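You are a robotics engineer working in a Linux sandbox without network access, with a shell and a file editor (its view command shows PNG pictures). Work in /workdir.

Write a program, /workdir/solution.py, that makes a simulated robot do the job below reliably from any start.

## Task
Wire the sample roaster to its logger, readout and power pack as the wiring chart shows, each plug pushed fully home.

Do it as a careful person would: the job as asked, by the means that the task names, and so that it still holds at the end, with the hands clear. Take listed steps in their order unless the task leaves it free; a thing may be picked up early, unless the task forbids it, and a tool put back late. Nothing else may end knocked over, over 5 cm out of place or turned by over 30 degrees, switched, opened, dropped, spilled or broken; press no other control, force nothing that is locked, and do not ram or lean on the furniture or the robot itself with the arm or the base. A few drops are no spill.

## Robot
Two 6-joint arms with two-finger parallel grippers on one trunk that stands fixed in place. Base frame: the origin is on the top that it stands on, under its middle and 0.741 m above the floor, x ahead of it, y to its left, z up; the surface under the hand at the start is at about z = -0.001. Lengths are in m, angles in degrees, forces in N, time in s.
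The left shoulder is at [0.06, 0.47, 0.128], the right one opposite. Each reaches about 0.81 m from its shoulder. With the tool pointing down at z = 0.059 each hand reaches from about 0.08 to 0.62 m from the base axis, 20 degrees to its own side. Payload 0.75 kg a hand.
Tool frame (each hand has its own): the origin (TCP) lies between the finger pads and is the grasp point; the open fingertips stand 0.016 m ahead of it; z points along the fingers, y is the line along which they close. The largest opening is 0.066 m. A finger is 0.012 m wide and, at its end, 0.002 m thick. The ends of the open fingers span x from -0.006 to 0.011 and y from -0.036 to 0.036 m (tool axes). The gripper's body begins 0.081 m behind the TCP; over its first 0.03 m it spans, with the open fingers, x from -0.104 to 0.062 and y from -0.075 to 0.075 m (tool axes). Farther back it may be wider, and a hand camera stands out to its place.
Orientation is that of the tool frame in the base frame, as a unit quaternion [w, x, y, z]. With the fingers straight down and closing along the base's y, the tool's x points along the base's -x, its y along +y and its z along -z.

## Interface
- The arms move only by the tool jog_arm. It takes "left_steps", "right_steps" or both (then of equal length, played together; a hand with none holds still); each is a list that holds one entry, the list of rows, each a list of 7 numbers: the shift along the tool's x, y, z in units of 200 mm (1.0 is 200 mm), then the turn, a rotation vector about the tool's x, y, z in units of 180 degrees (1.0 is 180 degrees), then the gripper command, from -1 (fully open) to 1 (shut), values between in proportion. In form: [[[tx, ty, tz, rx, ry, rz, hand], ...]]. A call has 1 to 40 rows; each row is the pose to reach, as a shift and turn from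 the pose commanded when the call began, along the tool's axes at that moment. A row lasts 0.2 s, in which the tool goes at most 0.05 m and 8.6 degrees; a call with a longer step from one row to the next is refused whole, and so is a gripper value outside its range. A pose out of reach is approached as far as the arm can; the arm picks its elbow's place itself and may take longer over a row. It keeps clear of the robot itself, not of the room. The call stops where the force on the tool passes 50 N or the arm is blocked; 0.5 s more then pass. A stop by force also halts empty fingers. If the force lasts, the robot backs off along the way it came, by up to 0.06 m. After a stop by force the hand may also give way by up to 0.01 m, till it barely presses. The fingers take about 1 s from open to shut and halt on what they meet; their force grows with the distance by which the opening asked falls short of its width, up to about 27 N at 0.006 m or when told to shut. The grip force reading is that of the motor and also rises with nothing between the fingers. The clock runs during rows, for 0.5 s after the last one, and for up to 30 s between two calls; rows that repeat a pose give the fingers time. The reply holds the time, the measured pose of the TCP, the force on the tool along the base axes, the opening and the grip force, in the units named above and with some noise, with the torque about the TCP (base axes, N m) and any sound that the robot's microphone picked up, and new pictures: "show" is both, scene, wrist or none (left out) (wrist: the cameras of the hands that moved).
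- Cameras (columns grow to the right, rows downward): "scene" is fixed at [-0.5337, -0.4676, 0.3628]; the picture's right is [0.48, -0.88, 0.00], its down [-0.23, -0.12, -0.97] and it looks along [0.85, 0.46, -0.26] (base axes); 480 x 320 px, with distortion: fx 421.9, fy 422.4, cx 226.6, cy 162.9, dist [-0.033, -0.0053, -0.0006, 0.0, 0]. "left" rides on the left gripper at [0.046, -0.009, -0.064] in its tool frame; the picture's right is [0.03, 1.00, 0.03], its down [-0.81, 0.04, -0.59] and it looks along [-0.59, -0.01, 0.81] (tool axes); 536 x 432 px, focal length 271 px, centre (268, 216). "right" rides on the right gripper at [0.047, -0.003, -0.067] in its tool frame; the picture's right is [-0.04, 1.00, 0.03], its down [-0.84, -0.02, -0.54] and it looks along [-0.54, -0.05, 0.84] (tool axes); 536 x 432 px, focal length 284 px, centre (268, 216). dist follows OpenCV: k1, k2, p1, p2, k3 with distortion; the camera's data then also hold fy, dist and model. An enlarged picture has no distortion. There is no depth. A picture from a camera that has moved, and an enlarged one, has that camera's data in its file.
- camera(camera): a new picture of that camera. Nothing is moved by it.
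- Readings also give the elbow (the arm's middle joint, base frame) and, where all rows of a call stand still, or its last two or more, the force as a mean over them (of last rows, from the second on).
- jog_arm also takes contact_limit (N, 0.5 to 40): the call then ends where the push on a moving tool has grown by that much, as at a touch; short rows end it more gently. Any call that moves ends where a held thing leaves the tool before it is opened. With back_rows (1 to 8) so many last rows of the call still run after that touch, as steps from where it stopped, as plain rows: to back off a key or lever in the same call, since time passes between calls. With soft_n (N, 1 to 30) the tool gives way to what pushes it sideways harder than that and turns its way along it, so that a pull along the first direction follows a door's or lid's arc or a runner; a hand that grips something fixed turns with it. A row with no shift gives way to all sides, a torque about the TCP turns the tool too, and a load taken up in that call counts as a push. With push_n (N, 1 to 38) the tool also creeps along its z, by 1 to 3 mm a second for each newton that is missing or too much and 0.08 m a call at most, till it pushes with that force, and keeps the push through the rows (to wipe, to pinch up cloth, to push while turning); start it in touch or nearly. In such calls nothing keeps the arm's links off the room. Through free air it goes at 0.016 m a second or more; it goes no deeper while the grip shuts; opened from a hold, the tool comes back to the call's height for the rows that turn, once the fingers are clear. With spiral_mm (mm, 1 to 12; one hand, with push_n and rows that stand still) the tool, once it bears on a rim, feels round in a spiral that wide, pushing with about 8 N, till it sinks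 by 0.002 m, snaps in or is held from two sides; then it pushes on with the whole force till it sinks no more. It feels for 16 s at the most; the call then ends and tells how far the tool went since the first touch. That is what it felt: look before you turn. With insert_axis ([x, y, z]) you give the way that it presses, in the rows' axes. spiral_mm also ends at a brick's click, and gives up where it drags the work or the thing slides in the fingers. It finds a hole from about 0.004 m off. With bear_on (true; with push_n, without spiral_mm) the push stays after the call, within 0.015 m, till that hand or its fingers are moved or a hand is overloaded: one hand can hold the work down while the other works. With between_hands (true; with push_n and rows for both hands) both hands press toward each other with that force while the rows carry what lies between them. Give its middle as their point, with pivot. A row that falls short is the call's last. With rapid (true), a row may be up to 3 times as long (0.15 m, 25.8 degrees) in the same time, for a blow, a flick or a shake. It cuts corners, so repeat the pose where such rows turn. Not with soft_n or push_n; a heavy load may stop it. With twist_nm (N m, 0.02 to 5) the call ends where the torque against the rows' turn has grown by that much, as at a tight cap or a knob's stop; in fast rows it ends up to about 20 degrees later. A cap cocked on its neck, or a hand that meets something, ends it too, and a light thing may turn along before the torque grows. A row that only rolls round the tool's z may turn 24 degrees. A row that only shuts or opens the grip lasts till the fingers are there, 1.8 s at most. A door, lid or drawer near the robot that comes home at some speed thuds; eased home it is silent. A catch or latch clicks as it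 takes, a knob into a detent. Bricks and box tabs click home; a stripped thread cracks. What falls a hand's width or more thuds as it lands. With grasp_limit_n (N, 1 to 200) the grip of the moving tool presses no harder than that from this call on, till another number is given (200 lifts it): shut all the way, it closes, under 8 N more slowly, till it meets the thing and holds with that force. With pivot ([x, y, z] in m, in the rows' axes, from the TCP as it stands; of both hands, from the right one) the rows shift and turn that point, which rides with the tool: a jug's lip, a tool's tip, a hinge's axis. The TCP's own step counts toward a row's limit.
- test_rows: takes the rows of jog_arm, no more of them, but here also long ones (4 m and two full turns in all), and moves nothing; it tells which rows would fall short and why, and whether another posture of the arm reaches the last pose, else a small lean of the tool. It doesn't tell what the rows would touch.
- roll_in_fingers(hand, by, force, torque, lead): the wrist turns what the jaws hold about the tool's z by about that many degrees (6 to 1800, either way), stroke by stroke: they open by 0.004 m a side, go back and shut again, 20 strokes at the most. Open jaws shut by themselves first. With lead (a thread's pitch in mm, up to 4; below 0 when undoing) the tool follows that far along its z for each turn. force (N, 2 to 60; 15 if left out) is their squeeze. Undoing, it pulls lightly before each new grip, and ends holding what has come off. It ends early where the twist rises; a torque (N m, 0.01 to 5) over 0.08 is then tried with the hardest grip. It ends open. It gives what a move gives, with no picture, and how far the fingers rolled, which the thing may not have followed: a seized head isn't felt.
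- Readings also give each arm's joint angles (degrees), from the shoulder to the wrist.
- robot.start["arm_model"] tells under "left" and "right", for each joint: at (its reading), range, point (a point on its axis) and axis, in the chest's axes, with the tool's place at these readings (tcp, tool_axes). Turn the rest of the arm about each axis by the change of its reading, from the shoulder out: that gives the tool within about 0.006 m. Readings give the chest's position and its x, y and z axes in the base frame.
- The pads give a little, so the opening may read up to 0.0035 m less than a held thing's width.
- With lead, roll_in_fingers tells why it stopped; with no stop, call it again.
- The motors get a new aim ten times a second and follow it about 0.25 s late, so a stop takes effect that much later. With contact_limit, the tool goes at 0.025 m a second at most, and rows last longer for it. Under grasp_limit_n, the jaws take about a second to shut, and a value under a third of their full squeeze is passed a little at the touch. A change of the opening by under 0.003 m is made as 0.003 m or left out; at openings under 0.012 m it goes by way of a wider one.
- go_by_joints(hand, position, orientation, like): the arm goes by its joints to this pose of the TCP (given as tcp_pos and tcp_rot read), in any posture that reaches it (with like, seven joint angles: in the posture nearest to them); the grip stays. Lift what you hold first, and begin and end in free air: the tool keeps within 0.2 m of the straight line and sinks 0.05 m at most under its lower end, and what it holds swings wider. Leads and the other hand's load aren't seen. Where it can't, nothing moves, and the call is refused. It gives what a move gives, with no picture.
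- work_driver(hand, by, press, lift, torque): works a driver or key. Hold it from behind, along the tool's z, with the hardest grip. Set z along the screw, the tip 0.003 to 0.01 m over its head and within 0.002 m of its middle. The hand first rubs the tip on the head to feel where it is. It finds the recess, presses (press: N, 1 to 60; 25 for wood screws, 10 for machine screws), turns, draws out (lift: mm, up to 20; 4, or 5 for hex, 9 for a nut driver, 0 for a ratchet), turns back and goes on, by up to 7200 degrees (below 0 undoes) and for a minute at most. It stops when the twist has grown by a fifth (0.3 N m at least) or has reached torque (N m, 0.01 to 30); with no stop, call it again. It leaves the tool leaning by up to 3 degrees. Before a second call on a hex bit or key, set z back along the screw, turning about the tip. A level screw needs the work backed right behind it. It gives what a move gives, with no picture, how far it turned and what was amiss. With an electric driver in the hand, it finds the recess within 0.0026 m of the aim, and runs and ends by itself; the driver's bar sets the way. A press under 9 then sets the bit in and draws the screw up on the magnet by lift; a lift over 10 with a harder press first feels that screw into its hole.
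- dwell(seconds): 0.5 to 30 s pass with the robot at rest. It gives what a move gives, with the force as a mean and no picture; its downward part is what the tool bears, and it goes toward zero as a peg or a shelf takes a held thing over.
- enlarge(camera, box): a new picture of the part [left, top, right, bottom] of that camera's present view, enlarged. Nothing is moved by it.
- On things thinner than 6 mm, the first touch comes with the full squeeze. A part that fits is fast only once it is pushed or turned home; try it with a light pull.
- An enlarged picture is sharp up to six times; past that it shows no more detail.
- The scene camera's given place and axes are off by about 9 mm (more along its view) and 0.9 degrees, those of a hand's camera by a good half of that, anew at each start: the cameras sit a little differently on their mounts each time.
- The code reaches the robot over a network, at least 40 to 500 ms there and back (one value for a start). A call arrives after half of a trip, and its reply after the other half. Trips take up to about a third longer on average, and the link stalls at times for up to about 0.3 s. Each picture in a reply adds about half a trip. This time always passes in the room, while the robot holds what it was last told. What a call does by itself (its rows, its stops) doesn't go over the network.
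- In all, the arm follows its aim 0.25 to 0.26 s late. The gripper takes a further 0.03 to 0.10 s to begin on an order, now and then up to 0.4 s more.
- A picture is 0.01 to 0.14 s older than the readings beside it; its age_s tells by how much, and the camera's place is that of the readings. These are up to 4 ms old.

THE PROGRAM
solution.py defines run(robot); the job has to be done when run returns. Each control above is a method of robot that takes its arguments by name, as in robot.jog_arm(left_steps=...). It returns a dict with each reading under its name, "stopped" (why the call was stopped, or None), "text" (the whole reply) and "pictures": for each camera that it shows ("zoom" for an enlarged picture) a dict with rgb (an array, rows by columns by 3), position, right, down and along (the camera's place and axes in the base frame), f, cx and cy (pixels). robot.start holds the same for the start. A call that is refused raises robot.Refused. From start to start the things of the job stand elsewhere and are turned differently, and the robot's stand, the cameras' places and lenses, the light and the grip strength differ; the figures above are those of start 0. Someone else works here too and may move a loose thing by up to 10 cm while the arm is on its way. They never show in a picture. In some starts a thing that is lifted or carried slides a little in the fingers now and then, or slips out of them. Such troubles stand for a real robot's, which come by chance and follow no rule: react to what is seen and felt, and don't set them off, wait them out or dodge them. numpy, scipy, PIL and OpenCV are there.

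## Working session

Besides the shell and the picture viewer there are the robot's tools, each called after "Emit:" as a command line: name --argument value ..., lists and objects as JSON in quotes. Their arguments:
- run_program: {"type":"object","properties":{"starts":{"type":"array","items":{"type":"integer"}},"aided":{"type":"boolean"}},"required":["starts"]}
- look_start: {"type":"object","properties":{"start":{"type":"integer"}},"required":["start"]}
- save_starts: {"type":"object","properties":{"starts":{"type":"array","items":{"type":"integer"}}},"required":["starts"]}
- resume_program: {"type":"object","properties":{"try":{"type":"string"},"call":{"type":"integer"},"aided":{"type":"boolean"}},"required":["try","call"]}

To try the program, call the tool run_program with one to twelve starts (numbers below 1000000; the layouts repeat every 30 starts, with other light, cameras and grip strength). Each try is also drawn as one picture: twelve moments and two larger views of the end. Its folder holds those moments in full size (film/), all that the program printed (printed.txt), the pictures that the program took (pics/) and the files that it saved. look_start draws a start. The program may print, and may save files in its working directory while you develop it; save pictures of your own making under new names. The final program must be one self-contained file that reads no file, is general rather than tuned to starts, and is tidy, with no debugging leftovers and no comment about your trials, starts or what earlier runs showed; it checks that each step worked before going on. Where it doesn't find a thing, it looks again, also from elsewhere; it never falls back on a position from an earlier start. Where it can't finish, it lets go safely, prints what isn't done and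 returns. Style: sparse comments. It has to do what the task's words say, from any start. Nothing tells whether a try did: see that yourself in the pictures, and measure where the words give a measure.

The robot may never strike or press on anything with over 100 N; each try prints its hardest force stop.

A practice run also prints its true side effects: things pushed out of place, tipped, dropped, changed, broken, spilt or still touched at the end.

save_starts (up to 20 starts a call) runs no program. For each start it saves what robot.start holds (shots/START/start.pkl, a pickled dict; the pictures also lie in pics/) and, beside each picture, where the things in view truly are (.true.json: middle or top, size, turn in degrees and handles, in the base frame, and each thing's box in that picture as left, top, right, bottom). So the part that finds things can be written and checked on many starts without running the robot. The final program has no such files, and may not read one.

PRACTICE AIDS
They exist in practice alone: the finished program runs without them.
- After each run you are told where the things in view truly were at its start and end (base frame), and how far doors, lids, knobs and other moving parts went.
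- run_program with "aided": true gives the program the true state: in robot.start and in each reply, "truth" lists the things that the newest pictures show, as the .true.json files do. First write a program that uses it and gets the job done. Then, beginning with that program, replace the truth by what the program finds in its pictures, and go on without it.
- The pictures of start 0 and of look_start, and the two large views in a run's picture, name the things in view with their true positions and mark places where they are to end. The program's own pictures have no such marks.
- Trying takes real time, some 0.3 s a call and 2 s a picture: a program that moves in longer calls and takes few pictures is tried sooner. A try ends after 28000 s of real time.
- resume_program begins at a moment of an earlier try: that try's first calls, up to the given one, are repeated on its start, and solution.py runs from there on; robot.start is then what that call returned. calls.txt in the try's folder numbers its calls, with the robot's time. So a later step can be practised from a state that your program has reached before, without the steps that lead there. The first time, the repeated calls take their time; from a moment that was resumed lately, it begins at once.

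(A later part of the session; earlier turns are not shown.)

```bash
cd /workdir && sed -n 1,290p dev/p7_job.py
```

```text
# ---------------------------------------------------------------- planning

STRADDLE = 0.025
# The fingers' ends and the room between them, with a margin; y is in parts of half the opening.
JAWS = np.array([(x, y, FINGERTIP[2] - up) for up in np.arange(0, 0.04, 0.003) for y in np.linspace(-1.35, 1.35, 23)
                 for x in np.arange(-0.004 - 0.44 * up, 0.0105 + 0.26 * up, 0.0015)])
SPOT = patch(-0.03, 0.035, -0.025, 0.025, 0.002)


def grip_pose(lean, shift, reverse=False):
    """The tool in the frame of the plug that it holds."""
    tool = tool_pose((0, 0, 0), 180 * reverse, lean)
    return shifted(tool, [shift, 0, 0.0008] - apply(tool, FINGERTIP))


def roll_in_hand(held):
    return np.arctan2(-held[1, 2], held[1, 1])


def wrapped(angle, middle=0):
    return middle + (angle - middle + 180) % 360 - 180


def swing(arm, held, start, goal):
    """By how many degrees the held plug turns about the vertical between two joint postures."""
    headings = [heading(arm.tool(q)[:3, :3] @ held[:3, 0]) for q in np.linspace(start, goal, 9)]
    return wrapped(np.diff(headings)).sum()


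class Planner:
    """Chooses the order, the grips and the places."""

    def __init__(self, work, bench):
        self.work, self.bench = work, bench
        self.visits, self.tried = [], []

    def sockets(self, colour, filled):
        return [socket for socket in self.work.sockets if socket.colour == colour and socket.filled == filled]

    def tip(self, socket):
        return np.array([(BODY[0] + PIN_LENGTH[socket.kind]) * self.work.scale, 0, 0])

    def aim(self, socket, held, place):
        """The tool's pose with the tip of the held plug at that place in the socket's frame."""
        roll = roll_in_hand(held)
        held = rolled(held, -np.pi * np.round(roll / np.pi) if socket.kind == 'usb' else -roll)
        return socket.frame @ pose(place=place - self.tip(socket)) @ inverse(held)

    def can_seat(self, arm, held, socket, margin=0.003, reserve=4):
        far, home = (self.aim(socket, held, [depth, 0, 0]) for depth in (-0.024, PIN_LENGTH[socket.kind] + margin))
        return (abs(home[2, 1]) < 0.3 and -0.1 < home[:3, 2] @ self.work.ahead < 0.75
                and arm.solve(far, reserve) is not None and self.work.admits(arm, home, STRADDLE, 0.001, reserve))

    def winding(self, frame, socket):
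        """The plug's heading from straight ahead, counted the way round that leaves no loop in its lead."""
        other, = [each for each in self.work.sockets if each.colour == socket.colour and each is not socket]
        side = np.sign(socket.place[1] - other.place[1])
        mates = [plug.place for plug in self.bench.loose(socket.colour) if norm(plug.place - frame[:3, 3]) > 0.02]
        chord = heading(frame[:3, 3] - (other.place if other.filled or not mates else mates[0])) - self.work.yaw
        return wrapped(heading(frame[:3, 0]) - self.work.yaw, side * min(wrapped(side * chord, 135), 120))

    def can_carry(self, arm, q, held, socket):
        """Whether the wrist turns the plug the right way round on its way to the socket."""
        goal = arm.solve(self.aim(socket, held, [-0.024, 0, 0]))
        return abs(self.winding(arm.tool(q) @ held, socket) + swing(arm, held, q, goal)) < 90

    def seating_grips(self, socket):
        grips = itertools.product(self.work.arms, [grip_pose(lean, -0.003) for lean in range(10, 45, 5)])
        return [(arm, grip) for arm, grip in grips if self.can_seat(arm, inverse(grip), socket)]

    def arm_for(self, socket):
        able = [arm for arm, _ in self.seating_grips(socket)]
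        return max(self.work.arms, key=lambda arm: able.count(arm) - norm(arm.points[0] - socket.place))

    def course(self, plug, socket):
        """Roughly how the plug's lead will run once the plug is in the socket."""
        mates = [other.frame for other in self.bench.loose(plug.colour) if other is not plug]
        seated = [apply(each.frame, [[-0.02, 0, 0], [-0.2, 0, 0]]) for each in self.sockets(plug.colour, True)]
        ends = seated + [apply(frame, [[-0.02, 0, 0], [-0.12, 0, 0]]) for frame in mates + [plug.frame]]
        controls = np.r_[apply(socket.frame, [[-0.02, 0, 0], [-0.2, 0, 0]]), ends[0][::-1]]
        t = np.linspace(0, 1, 40)
        return np.c_[(1 - t) ** 3, 3 * t * (1 - t) ** 2, 3 * t ** 2 * (1 - t), t ** 3] @ controls

    def next_pair(self):
        """The plug nearest to the instruments first, unless its lead would then lie on other loose plugs."""
        pairs = []
        for plug in self.bench.plugs:
            sockets = self.sockets(plug.colour, False)
            if not sockets:
                continue
            x, y, _ = self.work.local(plug.place)
            mates = [self.work.local(other.place)[1] for other in self.bench.loose(plug.colour) if other is not plug]
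            socket = sockets[0 if (y > np.mean(mates) if mates else plug.frame[1, 0] > 0) else -1]
            course = self.course(plug, socket)
            risk = sum(np.exp(-(norm((course - other.place)[:, :2]).min() / 0.04) ** 2)
                       for other in self.bench.plugs if other.colour != plug.colour)
            pairs.append((-x + 0.15 * risk + 0.05 * socket.setbacks, plug, socket))
        if not pairs:
            self.bench.mistakes, self.bench.recent = [], []
            raise Trouble('no plug is found for the sockets that are left')
        return min(pairs, key=lambda pair: pair[0])[1:]

    def hindrance(self, tool, opening, colour, own_width):
        """How much of the room that the fingers need is taken up by leads."""
        points = JAWS * [1, opening / 2, 1]
        height = np.interp(self.work.local(tool[:3, 3])[0], [-0.12, -0.06], [0.014, 0.03])
        points = points[apply(tool, points)[:, 2] < self.work.level + height]
        own, others = self.bench.marks_at(apply(tool, points), colour)
        return np.mean(others | own & (np.abs(points[:, 1]) > own_width / 2 + 0.005)) if len(points) else 0.0

    def visit(self, plug):
        """Counts a go at this plug. Returns how many were made before while it lay here."""
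        self.visits.append((plug.colour, plug.place))
        return sum(colour == plug.colour and norm(place - plug.place) < 0.02 for colour, place in self.visits) - 1

    def gripping(self, plug, socket, tolerance):
        """The best arm and grip, by preference one that also suits the socket; None if there is none."""
        tried = [choice for colour, place, choice in self.tried
                 if colour == plug.colour and norm(place - plug.place) < 0.02]
        options, favourite = [], self.arm_for(socket)
        margin, winding = 0.004 + 0.002 * min(len(tried), 3), np.radians(self.winding(plug.frame, socket))
        for choice in itertools.product(self.work.arms, (30, 25, 35, 20, 40, 15, 10, 0, -15, -25),
                                        (0, -0.004, 0.003, -0.008, 0.008), (False, True)):
            arm, lean, shift, reverse = choice
            tool = plug.upright() @ grip_pose(lean, shift, reverse)
            hindrance = self.hindrance(tool, STRADDLE, plug.colour, 2 * BODY[1])
            if hindrance > tolerance or tool[2, 0] < -0.72 or not all(
                    self.work.admits(arm, shifted(tool, up * UP), STRADDLE, margin, 3) for up in (0, 0.04)):
                continue
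            q, held = arm.solve(tool), inverse(tool) @ plug.frame
            direct = not reverse and self.can_seat(arm, held, socket) and self.can_carry(arm, q, held, socket)
            detour = 0 if direct else 1 + 0.3 * max(abs(q[5] - winding) - 2.6, 0)
            again = sum((arm is other[0]) * (0.2 + 0.2 * (abs(lean - other[1]) < 8)) + 0.2 * (shift == other[2])
                        for other in tried)
            options.append((10 * hindrance + abs(lean - 27) / 80 + abs(shift) * 25 + 0.05 * (arm is not favourite)
                            + detour + 0.2 * reverse + again, choice))
        if not options:
            return None
        cost, choice = min(options, key=lambda option: option[0])
        log('grip', round(cost, 2), choice[0].name, *choice[1:], 'winding', round(np.degrees(winding)))
        self.tried.append((plug.colour, plug.place, choice))
        return choice[0], grip_pose(*choice[1:])

    def spot_cost(self, spot, origin, socket):
        """What speaks against leaving the socket's plug there."""
        place = spot[:3, 3]
        x, y, _ = self.work.local(place)
        if x > -0.06 or y > self.work.row[0, 1] or any(
                norm(place - other.place) > max(0.24, norm(origin - other.place) - 0.02)
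                for other in self.sockets(socket.colour, True)):
            return np.inf
        return 0.2 * norm(place - socket.place) + 3 * self.bench.clutter(spot, SPOT, socket.colour)

    def within_grasp(self, spot, grips):
        return any(all(self.work.admits(arm, spot @ level_pose(lift * UP, turned) @ grip, STRADDLE, 0.008)
                       for turned, lift in ((20, 0.05), (-20, 0.05), (0, 0))) for arm, grip in grips)

    def resting_pose(self, arm, held, socket):
        """Where to lay the held plug so that it can be taken to its socket: the tool's pose and the plug's."""
        work, now = self.work, arm.tool() @ held
        square = rolled(held, -roll_in_hand(held))
        square = rolled(square, np.pi * (square[2, 2] > 0))
        tip_over = socket.kind == 'usb' and abs(np.sin(roll_in_hand(held))) > 0.7
        spots, yaw = [], self.winding(now, socket)
        for x, y in patch(-0.28, -0.08, -0.24, 0.24, 0.025)[:, :2] + [0, work.local(now[:3, 3])[1]]:
            place = apply(work.fronts, [x, y, work.level + BODY[2] * work.scale])
            for part in (1, 0.6, 0.3, 0):
                spot = level_pose(place, work.yaw + part * yaw)
                cost = self.spot_cost(spot, now[:3, 3], socket) + 0.5 * norm(place - now[:3, 3])
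                spots.append((cost + abs(part * yaw) / 2000, spot, (part - 1) * yaw))
        spots = [entry[1:] for entry in sorted(spots, key=lambda entry: entry[0]) if entry[0] < np.inf]
        for grips in (self.seating_grips(socket), [(other, grip_pose(0, 0)) for other in work.arms]):
            for (spot, turned), tilt in itertools.product(spots, (0.8, -0.8) if tip_over else (0,)):
                tool = shifted(rolled(spot, tilt), (0.014 if tilt else 0.002) * UP) @ inverse(square)
                if (work.admits(arm, tool, STRADDLE, 0.01)
                        and abs(swing(arm, held, arm.q, arm.solve(tool)) - turned) < 90
                        and self.within_grasp(spot, grips)):
                    return tool, spot
        raise Trouble(f'there is no free spot for the {socket.colour} plug')

    def towing(self, plug, socket):
        """An arm, where it takes the plug's cord, where it pulls it to and where the plug will be; or None."""
        work, options, holds = self.work, [], {}
        cord = self.bench.trace(plug, 0.2)
        for number, frame in list(enumerate(cord))[1::2]:
            chord = (frame[:3, 3] - plug.place) * [1, 1, 0]
            for aside, length in itertools.product(range(-90, 91, 30), (0.04, 0.06, 0.09, 0.12)):
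                pull = length * turn(UP * np.radians(aside)) @ unit(chord)
                spot = level_pose(plug.place + chord + pull - norm(chord) * unit(chord + pull), heading(-chord - pull))
                track = level_pose(frame[:3, 3], heading(pull)), patch(0, length, -0.008, 0.008, 0.002)
                options.append((self.spot_cost(spot, plug.place, socket) + norm(chord) + 0.3 * length
                                + abs(aside) / 2000 + 0.3 * self.bench.clutter(*track, plug.colour), number, pull, spot))
            holds[number] = []
            for lean, reverse in itertools.product((5, 18, -10, 30, -22), (False, True)):
                tool = frame @ grip_pose(lean, 0, reverse)
                lowest = apply(tool, FINGER[0])[:, 2].min()
                tool = shifted(tool, (work.level - lowest) * UP)
                if self.hindrance(tool, 0.02, plug.colour, 2 * CORD_RADIUS) < 0.003:
                    holds[number] += [(arm, tool) for arm in sorted(work.arms, key=lambda arm: arm is not work.busy)
                                      if all(work.admits(arm, shifted(tool, up * UP), 0.02, 0.004) for up in (0, 0.04))]
        grips = [(arm, grip_pose(lean, 0, reverse)) for arm in work.arms for lean in (0, 25) for reverse in (0, 1)]
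        for cost, number, pull, spot in sorted(options, key=lambda option: option[0]):
            for arm, tool in holds[number] if cost < np.inf else []:
                end = shifted(tool, pull + 0.012 * UP)
                if work.admits(arm, end, STRADDLE, 0.008) and self.within_grasp(spot, grips):
                    log('tow', round(cost, 2), number, arm.name, pull.round(3))
                    return arm, tool, end, spot
        return None

    def raking(self, plug):
        """An arm and where the heels of its fingertips get behind a plug that lies by the instruments; or None."""
        work, heel = self.work, FINGER[0][1]
        if work.local(plug.place)[0] < -0.05:
            return None
        top = apply(plug.frame, CORNERS * BODY * self.work.scale)[:, 2].max()
        arms = sorted(work.arms, key=lambda arm: norm(arm.points[0] - plug.place))
        for beyond, aside, arm, lean in itertools.product(np.arange(0.018, -0.008, -0.002), (0, -20, 20), arms,
                                                          (24, 30, 18)):
            tool = tool_pose((0, 0, 0), work.yaw + aside * arm.side, lean)
            place = np.r_[(plug.place + beyond * work.ahead)[:2], top - (0.007 if beyond > 0.011 else 0.004)]
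            tool = shifted(tool, place - apply(tool, heel))
            end = shifted(tool, -(0.05 + max(beyond - 0.01, 0)) * work.ahead)
            if all(work.admits(arm, each, 0.012, 0.002) for each in (tool, shifted(tool, 0.03 * UP), end)):
                log('rake', round(beyond, 3), aside, arm.name, lean)
                return arm, tool, end
        return None


class Mouth:
    """Where a socket's mouth is felt to be, relative to where it was seen along this ray."""

    FUNNEL = 0.002

    def __init__(self, ray):
        draws = np.random.default_rng(0).normal(size=(3000, 4))
        self.places = 0.0014 * draws[:, 3:] * ray + 0.0006 * draws[:, :3]
        self.weights = np.ones(len(draws))

    def best(self):
        near = norm(self.places[:300, None, 1:] - self.places[:, 1:]) < 0.001
        return np.average(self.places, axis=0, weights=self.weights * near[(near @ self.weights).argmax()])

    def missed(self, tip):
        depth, off = (tip - self.places)[:, 0], norm((tip - self.places)[:, 1:])
        self.weights *= 0.03 + np.exp(-((depth - np.maximum(self.FUNNEL - off, 0)) / 0.0008) ** 2)
        self.weights *= np.interp(off, [0.0008, 0.0016], [0.2, 1])


# ---------------------------------------------------------------- the job

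class Wiring:
    def __init__(self, work, bench):
        self.work, self.bench, self.plan = work, bench, Planner(work, bench)
        self.held = None

    def descend(self, arm, tool, opening):
        self.work.travel(arm, shifted(tool, 0.03 * UP), opening)
        arm.run_up(shifted(tool, 0.014 * UP), -0.016 * UP, 1)
        arm.run_up(tool, -0.026 * UP)
        log('  down', (tool[:3, :3].T @ (arm.tool() - tool)[:3, 3] * 1000).round(1))

    def take(self, plug, arm, grip):
        work, views = self.work, []
        for height in (0.04, 0.014):
            hover = shifted(plug.upright() @ grip, height * UP)
            if views:
                arm.opening = STRADDLE
                arm.run_up(hover, -0.024 * UP, 1)
            else:
                work.travel(arm, hover, 0.032)
            views.append(arm.look(plug.place, 0.07))
            frame, share = fit_plug(views, plug.frame, work.scale, (0.003, 0.003, 0.002, 0.1, 0.1, 0.06),
                                    either_way(x=0.003) + either_way(roll=np.pi / 2)[:1] + either_way(roll=0.7))
            log('  hover', ((frame - plug.frame)[:3, 3] * 1000).round(1), frame[2, :3].round(2), round(share, 2), 'z', round((frame[2, 3] - work.level) * 1000, 1))
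            keep('hover', views[-1:], plug=frame, scale=work.scale, first=plug.frame)
            tool = Plug(plug.colour, frame).upright() @ grip
            if share < 0.5 or not work.admits(arm, tool, STRADDLE, 0.0001, 0):
                raise Trouble(f'the {plug.colour} plug does not lie as it seemed to')
            plug.frame = frame
        arm.run_up(tool, -0.028 * UP)
        miss = apply(arm.tool(), FINGERTIP) - apply(tool, FINGERTIP)
        log('  miss', (miss @ plug.upright()[:3, :3] * 1000).round(1))
        if norm(miss) > 0.004:
            raise Trouble(f'the fingers do not get down beside the {plug.colour} plug')
        arm.set_fingers(0)
        width = arm.width / work.scale
        log('  shut', round(width * 1000, 1))
        if not 2 * BODY[2] - 0.0035 < width < 2 * BODY[1] + 0.0007:
```

```bash
cd /workdir && sed -n 290,580p dev/p7_job.py
```

```text
        if not 2 * BODY[2] - 0.0035 < width < 2 * BODY[1] + 0.0007:
            raise Trouble(f'the fingers do not hold the {plug.colour} plug alone')
        held = inverse(arm.tool()) @ plug.frame
        held[1, 3] = 0
        self.held = rolled(held, np.pi / 2 * (width < 2 * BODY[2] + 0.0005) - roll_in_hand(held))
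        self.bench.plugs.remove(plug)
        nose = patch(0, 0.035, -0.009, 0.009)
        if self.bench.clutter(plug.upright(), nose, plug.colour) > 0.02 or work.local(apply(frame, nose))[:, 0].max() > 0:
            drawn = shifted(tool, 0.003 * UP - 0.035 * unit(frame[:3, 0] * [1, 1, 0]))
            if work.admits(arm, drawn, arm.width, 0.002, 0):
                arm.go(drawn, step=0.01)

    def see_held(self, arm, least=0.7):
        """Measures how the plug sits in the fingers."""
        if arm.width < 0.008:
            raise Trouble('the plug has slipped out')
        view = arm.look(apply(arm.tool() @ self.held, [0.005, 0, 0]), 0.058)
        frame, share = fit_plug([view], view.tool @ self.held, self.work.scale, (0.003, 0.0025, 0.0025, 0.06, 0.15, 0.15),
                                either_way(pitch=0.35, x=0.006, z=0.004, yaw=0.35) + either_way(x=0.012), 0.004)
        held = inverse(view.tool) @ frame
        log('  held', (held[:3, 3] * 1000).round(1), np.degrees(turn_vector(self.held[:3, :3].T @ held[:3, :3])).round(1), round(share, 2))
        keep('held', [view], plug=frame, scale=self.work.scale, first=view.tool @ self.held)
        if share < least:
            raise Trouble('the plug does not sit well in the fingers')
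        self.held = held

    def carry(self, arm, goal, back):
        """Turns the plug early on its way, so that the slack of its lead goes away from the instruments."""
        work, start, ways = self.work, arm.tool(), []
        for height, away in ((0.075, back), (0.085, 0.15), (0.1, -1)):
            first, last = work.raised(arm, start, height, away), work.raised(arm, goal, height, away)
            turned = work.raised(arm, pose(goal[:3, :3], (0.7 * first + 0.3 * last)[:3, 3]), height, away)
            lifted, above = work.raised(arm, start, 0.045, -1), work.raised(arm, goal, height, -1)
            ways += [[lifted, first, *middle, last, above, goal] for middle in ([turned], [])]
        work.take_way(arm, ways, arm.width, 0.025)

    def let_go(self, arm):
        self.held = None
        arm.set_fingers(STRADDLE, 2)
        tool = arm.tool()
        ways = [[self.work.raised(arm, shifted(tool, 0.04 * way), 0, -1)] for way in (unit(UP - tool[:3, 2]), UP)]
        self.work.take_way(arm, ways, STRADDLE, 0.015)

    def lay_down(self, arm, socket):
        tool, spot = self.plan.resting_pose(arm, self.held, socket)
        log('lay down', spot[:3, 3], round(heading(spot[:3, 0])))
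        self.carry(arm, tool, 0.07)
        self.bench.plugs.append(Plug(socket.colour, spot))
        self.let_go(arm)

    def tow(self, plug, socket, arm, tool, end, spot):
        """Draws a plug by its cord out from under other leads."""
        self.descend(arm, tool, 0.02)
        keep('tow', [arm.look(apply(tool, FINGERTIP), 0.07)])
        arm.set_fingers(0)
        log('  cord', round(arm.width * 1000, 1))
        if arm.width > 0.009:
            raise Trouble(f'the fingers do not hold the {plug.colour} cord alone')
        arm.go(shifted(tool, 0.008 * UP), end, step=0.012)
        plug.frame = spot
        self.let_go(arm)

    def rake(self, plug, socket, arm, tool, end):
        self.descend(arm, tool, 0.012)
        arm.go(end, step=0.008)
        plug.frame = shifted(plug.frame, -0.025 * self.work.ahead)
        arm.go(self.work.raised(arm, end, 0.06, -1), step=0.015)

    def tip_in(self, arm, socket):
        return apply(inverse(socket.frame) @ arm.tool() @ self.held, self.plan.tip(socket))

    def push(self, arm, socket, mouth):
        """Presses the held plug in as long as its pin finds the way. True if it is in."""
        pin, force = PIN_LENGTH[socket.kind] * self.work.scale, 10
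        while force < 42 and not socket.snapped:
            depth, *off = self.tip_in(arm, socket) - mouth
            entered = depth > Mouth.FUNNEL + 0.0015
            if norm(off) > 0.0025 or not entered and (force > 18 or force > 10 and depth < 0.0012):
                return False
            socket.snapped = arm.press(socket.frame[:3, 0], force, apply(self.held, self.plan.tip(socket)),
                                       np.clip(pin - depth, 0.001, 0.004) if entered else 0.002)
            log('    press', force, (self.tip_in(arm, socket) * 1000).round(1), '*' * socket.snapped)
            progress = self.tip_in(arm, socket)[0] - mouth[0] - depth
            force += 7.5 * (progress < 0.0025)
            if depth + progress > pin + 0.0025:
                break
        if not socket.snapped:
            self.see_held(arm, 0.5)
        return socket.snapped or self.tip_in(arm, socket)[0] > Mouth.FUNNEL + 0.002

    def insert(self, arm, socket):
        ready, run = np.array([-0.022, 0, -0.005]), 0.016 * socket.frame[:3, 0]
        socket.snapped = False
        self.carry(arm, self.plan.aim(socket, self.held, ready), 0.1)
        for _ in range(3):
            self.see_held(arm)
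            view = arm.look(socket.place, 0.04)
            sight = socket.sight(view)
            keep('mouth', [view])
            log('  sight', None if sight is None else (apply(inverse(socket.frame), sight) * 1000).round(2), round(socket.match, 2))
            if sight is not None:
                socket.frame[:3, 3] = sight
            elif socket.setbacks < 2:
                raise Trouble(f'something is in front of the socket for the {socket.colour} plug')
            if not self.plan.can_seat(arm, self.held, socket, 0, 0):
                raise Trouble('the plug has slid too far in the fingers')
            mouth = Mouth(-unit(apply(inverse(socket.frame), view.place)))
            arm.run_up(self.plan.aim(socket, self.held, [-0.007, 0, 0]), run, 1)
            for _ in range(3):
                best = mouth.best()
                for depth, trust in ((-0.004, 0.6), (0.0016, 0)):
                    arm.run_up(self.plan.aim(socket, self.held, best + [depth, 0, 0]), run, trust)
                    log('    advance' if depth > 0 else '    before', (self.tip_in(arm, socket) * 1000).round(1), 'for', *(best * 1000).round(1))
                if arm.width < 0.008:
                    raise Trouble('the plug has slipped out')
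                if self.push(arm, socket, best):
                    socket.filled = True
                    return
                mouth.missed(self.tip_in(arm, socket))
            arm.go(shifted(arm.tool(), -run), self.plan.aim(socket, self.held, ready), step=0.006)
        raise Trouble(f'the {socket.colour} plug does not go in')

    def seated(self, socket, gap=0.0):
        return socket.frame @ pose(place=[-BODY[0] * self.work.scale - gap, 0, 0])

    def seated_gap(self, socket):
        """How far the socket's plug stands off its front, or None if the socket is empty."""
        work, arm = self.work, self.plan.arm_for(socket)
        variants = [(x, 0, 0, roll, 0, 0) for roll in (0, np.pi / 2, 0.8, -0.8) for x in (0, -0.003, -0.007)][1:]
        for dip, aside in ((55, 0), (48, -18), (58, 18)):
            arm = work.face(socket.place - 0.01 * work.ahead, arm, (dip, 45, 68, 80), (0.14, 0.17), aside)
            if arm is None:
                continue
            view = arm.look(apply(socket.frame, [-0.012, 0, 0.004]), 0.075)
            if socket.sight(view) is not None:
                keep('empty', [view])
                return None
            place = socket.sight_by_label(view)
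            log('  label', None if place is None else (apply(inverse(socket.frame), place) * 1000).round(2), round(socket.match, 2))
            if place is None: keep('nolabel', [view])
            if place is not None:
                home = shifted(self.seated(socket), place - socket.place)
                frame, share = fit_plug([view], home, work.scale, (0.003, 0.001, 1e-4, 0.15, 0.02, 0.02), variants, 0.003)
                gap = -apply(inverse(home), frame[:3, 3])[0]
                log('  gap', socket.colour, work.sockets.index(socket), round(gap * 1000, 2), round(share, 2), arm.name)
                keep('seated', [view], plug=frame, scale=work.scale, socket=work.sockets.index(socket), frame=socket.frame.copy())
                if share > 0.65:
                    return gap
        raise Trouble(f'the seat of the {socket.colour} plug cannot be seen')

    def shove(self, socket, gap):
        """Pushes a plug that stands proud home by its back, with the fingers shut on its strain relief."""
        arm = self.plan.arm_for(socket)
        back = self.seated(socket, gap) @ pose(place=[-BODY[0] * self.work.scale, 0, -0.0035])
        tools = [tool for tool in (back @ grip_pose(lean, -0.0075) for lean in (32, 26, 38, 20, 14, 8))
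                 if all(arm.solve(shifted(tool, up * UP), 1) is not None for up in (0, 0.05))]
        if not tools:
            raise Trouble(f'no hand can push the {socket.colour} plug home')
        self.descend(arm, tools[0], 0.016)
        arm.set_fingers(0)
        log('  shove', round(arm.width * 1000, 1))
        for force in (12, 20, 27) if socket.snapped and gap < 0.0015 else (12, 20, 27, 33, 39):
            snapped = arm.press(socket.frame[:3, 0], force, FINGER[0][0], 0.003)
            log('    shove', force, (apply(inverse(back) @ arm.tool(), FINGER[0][0]) * 1000).round(1), snapped)
            if snapped:
                socket.snapped = True
                break
        self.let_go(arm)

    def unplug(self, socket, gap):
        arm, grip = min(self.plan.seating_grips(socket), key=lambda entry: abs(entry[1][0, 2] - 0.4))
        tool = self.seated(socket, gap) @ grip
        log('unplug')
        self.descend(arm, tool, STRADDLE)
        arm.set_fingers(0)
        self.held = inverse(grip)
        arm.go(shifted(tool, -0.035 * self.work.ahead), step=0.005)
        self.see_held(arm, 0.5)
        socket.filled = False
        self.lay_down(arm, socket)

    def make_sure(self, socket):
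        """Checks that the socket's plug is home. One that stands proud is pushed there, or else taken out again."""
        for shoves in range(3):
            gap = self.seated_gap(socket)
            socket.filled = gap is not None
            socket.home = socket.filled and (socket.snapped or shoves > 0) and gap < 0.0007 + 0.0003 * shoves
            if socket.home or not socket.filled:
                return
            if shoves < 2:
                self.shove(socket, gap)
        self.unplug(socket, gap)

    def fetch(self, plug, socket, arm, grip):
        plan = self.plan
        self.take(plug, arm, grip)
        if (grip[0, 0] < 0 and plan.can_seat(arm, self.held, socket, 0.0005, 1)
                and plan.can_carry(arm, arm.q, self.held, socket)):
            self.insert(arm, socket)
            self.let_go(arm)
            self.make_sure(socket)
        else:
            self.lay_down(arm, socket)

    def serve(self, plug, socket):
        """One go at getting this plug into this socket, or at least to a better place."""
        plan = self.plan
        plug = self.bench.inspect(plug, plan.arm_for(socket), (0, -25, 25)[socket.setbacks % 3])
        visits = plan.visit(plug)
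        means = [(lambda: plan.gripping(plug, socket, 0.006), self.fetch),
                 (lambda: plan.raking(plug), self.rake),
                 (lambda: plan.towing(plug, socket), self.tow),
                 (lambda: plan.gripping(plug, socket, 0.015 * visits), self.fetch)]
        first = max(visits % 5 - 1, 0)
        for choose, act in means[first:] + means[:first]:
            choice = choose()
            if choice:
                self.bench.recent = []
                for other in self.work.sockets:
                    other.home = False
                return act(plug, socket, *choice)
        raise Trouble(f'no hand can get at the {plug.colour} plug')

    def recover(self, socket):
        """Lays down what the hand still holds, and lifts the hand clear."""
        work, arm = self.work, self.work.busy
        if self.held is not None:
            self.bench.lost_at[socket.colour] = arm.tool()[:3, 3]
            if arm.width > 0.001:
                with contextlib.suppress(Trouble):
                    arm.go(work.raised(arm, arm.tool(), 0, 0.07), step=0.008)
                with contextlib.suppress(Trouble):
                    return self.lay_down(arm, socket)
                log('!! no lay down')
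                with contextlib.suppress(Trouble):
                    arm.go(shifted(arm.tool(), (0.03 - work.local(arm.tool()[:3, 3])[2]) * UP), step=0.012)
        if arm and (arm.opening == 0 or work.local(arm.tool()[:3, 3])[2] < 0.07):
            with contextlib.suppress(Trouble):
                self.let_go(arm)

    def take_stock(self, moved):
        """Looks for the other plug of the lead that was last moved, and for any plug that is not known."""
        for plug in self.bench.loose(moved):
            if not any(top.shows(plug.place, 0.03) for top in self.bench.recent):
                self.bench.look_down(plug.place)
        for colour in COLOURS:
            useful = any(self.plan.sockets(plug.colour, False) for plug in self.bench.plugs)
            self.bench.search(colour, 3 if useful else 30)

    def wire(self):
        sockets, moved = self.work.sockets, None
        for _ in range(70):
            socket = min((each for each in sockets if not each.home), key=lambda each: each.setbacks, default=None)
            if socket is None:
                break
            try:
                if all(each.filled for each in sockets):
                    self.make_sure(socket)
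                else:
                    self.take_stock(moved)
                    plug, socket = self.plan.next_pair()
                    moved = plug.colour
                    log('== next', plug.colour, sockets.index(socket))
                    self.serve(plug, socket)
            except Trouble as trouble:
                log('!! trouble', trouble)
                socket.setbacks += 1
                self.recover(socket)
        log('RESULT', ''.join('+' if s.home else '?' if s.filled else '-' for s in sockets))
        with contextlib.suppress(Trouble):
            self.work.retire()
        for number, socket in enumerate(sockets, 1):
            if not socket.home:
                state = 'is not known to be fully home' if socket.filled else 'is not plugged in'
                print(f'Not done: the {socket.colour} plug for socket {number} from the left {state}.')


def run(robot):
    try:
        work, views = survey([Arm(robot, name) for name in ('left', 'right')])
    except Trouble as trouble:
        print(f'Nothing is wired: {trouble}.')
        return
    Wiring(work, Bench(work, views)).wire()
```

```bash
cd /workdir && cat dev/p4_plugs.py dev/p6_bench.py
```

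```text
# ---------------------------------------------------------------- plugs and leads

# A plug's frame lies in the middle of its body, with x toward the tip.
BODY = np.array([0.01416, 0.008, 0.00616])
ROUNDING = 0.0016
PIN_LENGTH = {'jack': 0.013, 'barrel': 0.009, 'usb': 0.009}
CORNERS = np.array(list(itertools.product((-1, 1), repeat=3)), float)
RELIEF = np.array([[-0.014, 0.0035], [-0.024, 0.0025]])


def outline(view, frame, scale):
    """Points on the plug's skeleton (its frame) that make up its silhouette, their radii and outward normals."""
    corners = CORNERS * (BODY - ROUNDING)
    pixels = view.project(apply(frame, corners * scale))
    hull = cv2.convexHull(pixels.astype(np.float32), returnPoints=False).ravel()
    per_metre = scale * view.f / ((frame[:3, 3] - view.place) @ view.pose[:3, 2])
    root, end = view.project(apply(frame, np.outer(RELIEF[:, 0], [scale, 0, 0])))
    back = unit(end - root)
    across = np.array([-back[1], back[0]])
    result = []
    for a, b in zip(hull, np.roll(hull, -1)):
        along = unit(pixels[b] - pixels[a])
        normal = np.array([along[1], -along[0]])
        normal *= np.sign(normal @ (pixels[a] - pixels.mean(0)))
        for part in np.linspace(0.02, 0.98, 2 + int(norm(pixels[b] - pixels[a]) / per_metre / 0.0009)):
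            off = pixels[a] + part * (pixels[b] - pixels[a]) + normal * ROUNDING * per_metre - root
            if abs(off @ across) > 0.0043 * per_metre or off @ back < -0.002 * per_metre:
                result.append((*(corners[a] + part * (corners[b] - corners[a])), ROUNDING, *normal))
    for part, side in itertools.product(np.linspace(0.1, 0.95, 8), (1, -1)):
        x, radius = RELIEF[0] + part * (RELIEF[1] - RELIEF[0])
        place = root + part * (end - root) + side * across * radius * per_metre
        if cv2.pointPolygonTest(pixels[hull].astype(np.float32), tuple(place), True) < -0.002 * per_metre:
            result.append((x, 0, 0, radius, *(side * across)))
    result = np.array(result)
    return result[:, :3], result[:, 3], result[:, 4:], per_metre


def outline_pixels(view, frame, scale, points, radii, normals):
    places = apply(frame, points * scale)
    return view.project(places) + normals * (radii * scale * view.f / ((places - view.place) @ view.pose[:3, 2]))[:, None]


def plug_likeness(view, frame, scale, free):
    """For each pixel, how much more its colour is found within the expected silhouette than round it."""
    *edge, per_metre = outline(view, frame, scale)
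    body = np.zeros(free.shape, np.uint8)
    cv2.fillConvexPoly(body, cv2.convexHull(outline_pixels(view, frame, scale, *edge).astype(np.int32)), 1)
    depth = (cv2.distanceTransform(body, cv2.DIST_L2, 3) - cv2.distanceTransform(1 - body, cv2.DIST_L2, 3)) / per_metre
    red, green, blue = cv2.split(np.log(cv2.GaussianBlur(view.rgb, (0, 0), 0.7) + np.float32(12)))
    bins = [np.clip(value, 0, 47).astype(int) for value in
            (24 + (red - green) * 13, 24 + (blue - green) * 10, (np.maximum(green, np.maximum(red, blue)) - 2.6) * 15)]
    inside, outside = np.zeros((2, 48, 48, 48))
    for counts, region in ((inside, (depth > 0.0008) & (free > 0)), (outside, (depth < -0.001) & (depth > -0.012))):
        np.add.at(counts, tuple(value[region] for value in bins), 1 / max(region.sum(), 1))
    inside, outside = ndimage.gaussian_filter(inside, (1, 1, 1.8)), ndimage.gaussian_filter(outside, 0.6)
    return (inside / (inside + outside + 2e-6))[tuple(bins)].astype(np.float32)


def find_edges(view, likeness, free, frame, scale, reach):
    """Where the silhouette truly runs, within reach of where the frame puts it."""
    points, radii, normals, per_metre = outline(view, frame, scale)
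    pixels = outline_pixels(view, frame, scale, points, radii, normals)
    step = 0.0001
    across = np.arange(-reach - 0.0012, reach + 0.00125, step) * per_metre
    grid = pixels[:, None] + normals[:, None] * across[:, None]
    strips = [grid + normals[:, None, ::-1] * [1, -1] * shift * per_metre for shift in np.linspace(-4e-4, 4e-4, 5)]
    colour, like = (np.mean([sample(image, strip) for strip in strips], axis=0) for image in (view.rgb, likeness))
    contrast = norm(ndimage.gaussian_filter1d(colour, max(1.2, 0.8 / per_metre / step), axis=1, order=1))
    like = ndimage.uniform_filter1d(like, 9, axis=1)
    fall = np.maximum(np.roll(like, 6, 1) - np.roll(like, -6, 1), 0)
    score = (contrast / (contrast.max(1, keepdims=True) + 0.5) * (fall + 0.1))[:, 12:-12]
    best, each = score.argmax(1), np.arange(len(points))
    peak = np.maximum(score - 0.7 * score.max(1, keepdims=True), 1e-9) * (np.abs(np.arange(score.shape[1]) - best[:, None]) < 4)
    found = pixels + normals * (peak @ across[12:-12] / peak.sum(1))[:, None]
    visible = sample(free, (pixels - normals * 0.0012 * per_metre)[None])[0] > 0
    # An edge with one strong hue on both sides lies between two faces of the plug.
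    within, beyond = (np.diff(np.log(colour[each, best + 12 + shift] + 12)) for shift in (-8, 10))
    inner = (norm(within) > 0.6) & (norm(beyond) > 0.85 * norm(within)) & ((unit(within) * unit(beyond)).sum(1) > 0.97)
    strength = score[each, best] * np.where(inner, 0.1, 1)
    return points[visible], radii[visible], normals[visible], found[visible], strength[visible], per_metre


def fit_outline(views, frame, variant, scale, spread, reach):
    frees = [view.clear(0) for view in views]

    def model(values):
        change = values * spread
        return frame @ pose(turn(change[3:]), change[:3]) @ variant

    def misses(values):
        trial = model(values)
        return np.concatenate([((outline_pixels(view, trial, scale, *edge[:3]) - edge[3]) * edge[2]).sum(1) / edge[5]
                               for view, edge in zip(views, edges)])

    values = np.zeros(6)
    for count, part in enumerate((1, 1, 0.6, 0.4, 0.2, 0.1)):
        if count % 2 == 0:
            likes = [plug_likeness(view, model(values), scale, free) for view, free in zip(views, frees)]
        within = max(reach * part, 0.0008)
        edges = [find_edges(*each, model(values), scale, within) for each in zip(views, likes, frees)]
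        strength = np.concatenate([edge[4] for edge in edges])
        if len(strength) < 15:
            return frame, 0.0
        miss, change = misses(values), np.zeros(6)
        slope = np.array([(misses(values + 1e-3 * axis) - miss) / 1e-3 for axis in np.eye(6)]).T
        for tolerance in within * np.array([1, 0.6, 0.4, 0.3, 0.3, 0.3]):
            weight = np.minimum(strength, 0.5) / (1 + ((miss + slope @ change) / tolerance) ** 2) / (0.4 * within) ** 2
            change = -np.linalg.solve(slope.T * weight @ slope + np.eye(6), slope.T @ (weight * miss) + values)
        values = values + change
    return model(values), float(np.mean((np.abs(misses(values)) < 0.0004) & (strength > 0.12)))


def fit_plug(views, frame, scale, spread, variants, reach=0.005):
    """Fits the plug's silhouette. Returns its frame and the share of the silhouette that fits.

    spread: how far shift and turn may be off. variants: other shifts and turns to begin from.
    """
    best = frame, -1
    for variant in [np.zeros(6), *variants]:
        fit = fit_outline(views, frame, pose(turn(variant[3:]), variant[:3]), scale, np.array(spread), reach)
        if fit[1] > best[1] + 0.06:
            best = fit
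        if best[1] > 0.88:
            break
    return best


def either_way(**amounts):
    """Variants for fit_plug that differ from its frame in one respect each."""
    axes = dict(zip(('x', 'y', 'z', 'roll', 'pitch', 'yaw'), np.eye(6)))
    return [sign * amount * axes[name] for name, amount in amounts.items() for sign in (1, -1)]


class Top:
    """The bench as one view shows it, from above: a millimetre a cell, rows along x and columns along y."""

    def __init__(self, view, level, white, fronts):
        self.view, self.level = view, level
        self.corner = np.r_[np.round(view.place[:2] - 0.3, 3), level]
        self.places = self.corner + np.dstack([*np.mgrid[:600, :600], np.zeros((600, 600))]) / 1000
        pixels, arrow = view.project(self.places), self.places - view.place
        free = cv2.erode(view.clear(), disc(2), borderValue=0)
        in_view = np.uint8((sample(free, pixels) > 0) & (-arrow[..., 2] > 0.55 * norm(arrow)))
        self.room = cv2.distanceTransform(np.pad(in_view, 1), cv2.DIST_L2, 3)[1:-1, 1:-1] / 1000
        self.bench = (apply(inverse(fronts), self.places)[..., 0] < -0.002) & (norm(self.places[..., :2]) > MAST_FOOT)
        self.seen = (in_view > 0) & self.bench
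        rgb = sample(cv2.GaussianBlur(view.rgb, (0, 0), 0.6), pixels) * self.seen[..., None].astype(np.float32)
        fill = cv2.blur(rgb, (61, 61)) / (cv2.blur(np.float32(self.seen), (61, 61)) + 1e-4)[..., None]
        ground = cv2.medianBlur(np.where(self.seen[..., None], rgb, fill).astype(np.uint8), 55)
        red, green, blue = cv2.split(np.log((rgb + 15) / (ground + np.float32(15))))
        hue, saturation, value = cv2.split(cv2.cvtColor(np.float32(rgb / white), cv2.COLOR_RGB2HSV))
        glare = (rgb[..., :2].min(2) > 240) & (green > 0.1)
        self.leads = dict(zip(COLOURS, self.seen & (value > 35) & np.array([
            ((hue < 18) | (hue > 335)) & (saturation > 0.37) & (red - green > 0.23),
            (hue > 30) & (hue < 74) & ((saturation > 0.45) | (saturation > 0.3) & (green - blue > 0.15))
            & (green + 0.4 * np.maximum(green - blue - 0.3, 0) > 0.22) | glare & (blue < 0.33) & (rgb[..., 2] < 200),
            (hue > 85) & (hue < 175) & (saturation > 0.26) & (green - red > 0.25),
            (hue > 195) & (hue < 260) & (saturation > 0.36) & (blue - red > 0.4),
            (saturation < 0.3) & ((green > 0.22) | glare) & (blue > 0.33)])))

    def shows(self, places, margin):
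        cells = np.clip(np.round((places - self.corner)[..., :2] * 1000).astype(int), 0, 599)
        return self.room[cells[..., 0], cells[..., 1]] > margin

    def plugs(self, colour):
        """Rough frames of the plugs of this colour, each with how well its shape agrees."""
        mask = self.leads[colour].astype(np.uint8)
        others = np.any([self.leads[other] for other in COLOURS if other != colour], axis=0).astype(np.uint8)
        mask |= cv2.morphologyEx(mask, cv2.MORPH_CLOSE, disc(4)) & cv2.dilate(others, disc(1))
        thick = cv2.morphologyEx(cv2.morphologyEx(mask, cv2.MORPH_CLOSE, disc(1)), cv2.MORPH_OPEN, disc(4))
        bulky = cv2.dilate(cv2.erode(mask, disc(14)), disc(18))
        signed = np.pad(np.float32(2.0 * mask - 1) * self.seen, 50)
        found = []
        for column, row in cv2.connectedComponentsWithStats(thick)[3][1:].astype(int):
            middle, trials = self.places[row, column], []
            for yaw in range(0, 360, 8):
                frame, shape = level_pose(middle, yaw), np.zeros((81, 81), np.uint8)
                for part in (CORNERS * (BODY - 0.0005), CORNERS * [0.008, 0.0018, 0.001] - [0.021, 0, 0]):
                    cells = (self.view.onto(self.view.project(apply(frame, part)), middle, UP) - middle) * 1000 + 40
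                    cv2.fillConvexPoly(shape, cv2.convexHull(np.round(cells[:, 1::-1]).astype(np.int32)), 1)
                template = np.float32(1.5 * shape - 0.5 * cv2.dilate(shape, disc(4)))
                match = cv2.matchTemplate(signed[row:row + 101, column:column + 101], template, cv2.TM_CCORR)
                shift = np.array(np.unravel_index(match.argmax(), match.shape)) - 10
                trials.append((match.max() / np.abs(template).sum(), yaw, *shift))
            score, yaw, x, y = max(trials)
            if score > 0.45 and not bulky[row, column]:
                found.append((score, level_pose(middle + [x / 1000, y / 1000, 0], yaw)))
        return found


def paper_colour(views, chart):
    """The colour that white has in these views."""
    sheet, seen = mosaic(views, plane_grid(chart, 0.1, -0.1, 0.07, -0.07, 0.002))
    colours = sheet[seen & (sheet.max(2) < 252)]
    if len(colours) < 100:
        return np.ones(3)
    colours = colours[colours.min(1) >= np.median(colours.min(1))]
    return np.median(colours / colours.mean(1, keepdims=True), axis=0)


# ---------------------------------------------------------------- what lies on the bench

CORD_RADIUS = 0.0022


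def rolled(frame, angle):
    return frame @ pose(turn([angle, 0, 0]))


def patch(rear, front, right, left, step=0.001):
    x, y = np.mgrid[rear:front + step / 2:step, right:left + step / 2:step].reshape(2, -1)
    return np.c_[x, y, np.zeros_like(x)]


FOOTPRINT = patch(-0.012, 0.012, -0.007, 0.007)


class Plug:
    def __init__(self, colour, frame):
        self.colour, self.frame = colour, frame

    @property
    def place(self):
        return self.frame[:3, 3]

    def upright(self):
        """The frame for gripping: y across the two sides that stand steepest, and not far from level."""
        roll = np.arctan2(self.frame[2, 1], self.frame[2, 2])
        return rolled(self.frame, np.clip((roll + np.pi / 4) % (np.pi / 2) - np.pi / 4, -0.2, 0.2) - roll)


class Bench:
    """The loose plugs, and a map of the leads' colours with a millimetre a cell, as last seen."""

    CORNER = np.array([-0.6, -1.0])

    def __init__(self, work, views):
        self.work, self.plugs, self.mistakes = work, [], []
        self.marks = np.zeros((1800, 2000), np.uint8)
        self.recent, self.lost_at = [], {}
        for view in views:
            self.note(view)

    def marks_at(self, places, colour):
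        """Which of the places the lead of this colour takes up, and which the other leads."""
        cells = np.round((places[..., :2] - self.CORNER) * 1000).astype(int)
        marks = self.marks[cells[..., 0], cells[..., 1]]
        own = marks == COLOURS.index(colour) + 1
        return own, (marks > 0) & ~own

    def clutter(self, frame, area, colour):
        return self.marks_at(apply(frame, area), colour)[1].mean()

    def loose(self, colour):
        return [plug for plug in self.plugs if plug.colour == colour]

    def trace(self, plug, length):
        """Frames 5 mm apart along the plug's cord, with x toward the plug."""
        line = patch(-0.014, -0.002, -0.001, 0.001)
        flanks = np.r_[line + [0, 0.007, 0], line - [0, 0.007, 0]]
        frames = [level_pose(apply(plug.frame, [-0.017, 0, 0]), heading(plug.frame[:3, 0]))]
        sure = 0
        while len(frames) * 0.005 <= length and len(frames) < sure + 5:
            trials = []
            for bend in (0, -7, 7, -15, 15, -25, 25, -38, 38):
                frame = frames[-1] @ level_pose((0, 0, 0), bend)
                on, beside = (self.marks_at(apply(frame, area), plug.colour)[0].mean() for area in (line, flanks))
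                trials.append((on - beside - abs(bend) / 200, frame))
            merit, frame = max(trials, key=lambda trial: trial[0])
            frames[-1:] = frame, shifted(frame, -0.005 * frame[:3, 0])
            if merit > 0.35:
                sure = len(frames) - 1
        return frames[:sure]

    def note(self, view):
        work = self.work
        top = Top(view, work.level + BODY[2], work.white[view.arm], work.fronts)
        row, column = np.round((top.corner[:2] - self.CORNER) * 1000).astype(int)
        marks = self.marks[row:row + 600, column:column + 600]
        marks[top.seen] = 0
        for number, colour in enumerate(COLOURS):
            marks[top.leads[colour]] = number + 1
        expected = [plug for plug in self.plugs if top.shows(plug.place, 0.03)]
        self.plugs = [plug for plug in self.plugs if plug not in expected]
        seated = [(socket.colour, view.onto(view.project(socket.place - BODY[0] * work.ahead), top.corner, UP))
                  for socket in work.sockets if socket.filled]
        for colour in COLOURS:
            for _, frame in sorted(top.plugs(colour), key=lambda found: -found[0]):
                known = seated + self.mistakes + [(plug.colour, plug.place) for plug in self.plugs]
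                if not top.shows(frame[:3, 3], 0.014) or any(
                        other == colour and norm(place - frame[:3, 3]) < 0.016 for other, place in known):
                    continue
                both = [Plug(colour, frame @ level_pose((0, 0, 0), flip)) for flip in (0, 180)]
                cords = [len(self.trace(plug, 0.03)) for plug in both]
                if max(cords) >= 3:
                    self.plugs.append(both[np.argmax(cords)])
        for plug in expected:
            if all(norm(other.place - plug.place) > 0.025 for other in self.loose(plug.colour)):
                if self.marks_at(apply(plug.frame, FOOTPRINT), plug.colour)[0].mean() > 0.45:
                    self.plugs.append(plug)
                else:
                    self.lost_at[plug.colour] = plug.place
        self.recent.append(top)
        keep('top', [view], plugs=[(p.colour, p.frame) for p in self.plugs])

    def look_down(self, place, arm=None, aside=0):
        """Looks at a place from above. Returns the arm that did, or None."""
        work = self.work
        arm = arm or (work.busy if abs(place[1]) < 0.15 else None) or work.arms[0 if place[1] > 0 else 1]
        arm = work.face(place, arm, (82, 72, 95, 108, 62), (0.22, 0.18), aside)
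        if arm:
            self.note(arm.look())
        return arm

    def search(self, colour, looks):
        """Follows the lead of this colour over the bench until its loose plugs are known."""
        work = self.work
        ends = [socket for socket in work.sockets if socket.colour == colour]
        places = apply(work.fronts, patch(-0.575, -0.025, -0.8, 0.8, 0.05)) + (work.level + BODY[2]) * UP
        places = places[(places[:, 0] > -0.06) & (np.abs(places[:, 1]) < np.where(places[:, 0] < 0.15, 0.38, 0.6))]
        for _ in range(looks):
            for top in self.recent:
                places = places[~top.shows(places, 0.04)]
            if len(self.loose(colour)) >= sum(not socket.filled for socket in ends) or not len(places):
                return
            hints = [socket.place for socket in ends if socket.filled] + [self.lost_at.get(colour, [0.25, 0, 0])]
            lead = np.concatenate([top.places[::2, ::2][top.leads[colour][::2, ::2]] for top in self.recent] + [hints])
            place = places[np.exp(-norm(places[:, None] - lead) / 0.02).sum(1).argmax()]
            log('search', colour, place)
            places = places[norm(places - place) > 0]
            self.look_down(place)

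    def inspect(self, plug, arm, aside):
        """Looks closely at where the plug was last seen, and returns it as it lies now."""
        for _ in range(3):
            arm = self.look_down(plug.place, arm, aside)
            near = [other for other in self.loose(plug.colour) if norm(other.place - plug.place) < 0.12]
            if not arm or not near:
                self.plugs = [other for other in self.plugs if other is not plug]
                raise Trouble(f'the {plug.colour} plug is no longer where it was')
            before, plug = plug, min(near, key=lambda other: norm(other.place - plug.place))
            if norm(plug.place - before.place) < 0.03:
                break
        view = arm.look(plug.place, 0.08)
        toward = apply(inverse(plug.frame), view.place)
        variants = either_way(y=0.002) + either_way(roll=np.pi / 2)[:1]
        variants += [np.r_[toward / toward[2] * height, 0, 0, 0] for height in (0.012, 0.026)]
        frame, share = fit_plug([view], plug.frame, self.work.scale, (0.004, 0.004, 0.0015, 0.1, 0.1, 0.12), variants)
        log('inspect', plug.colour, frame[:3, 3], round(heading(frame[:3, 0])), round(share, 2), 'd', self.work.local(frame[:3, 3])[::2].round(3))
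        keep('inspect', [view], plug=frame, scale=self.work.scale, first=plug.frame)
        if share < 0.4:
            self.plugs.remove(plug)
            self.mistakes.append((plug.colour, plug.place))
            raise Trouble(f'what looked like a {plug.colour} plug is none')
        plug.frame = frame
        return plug
```

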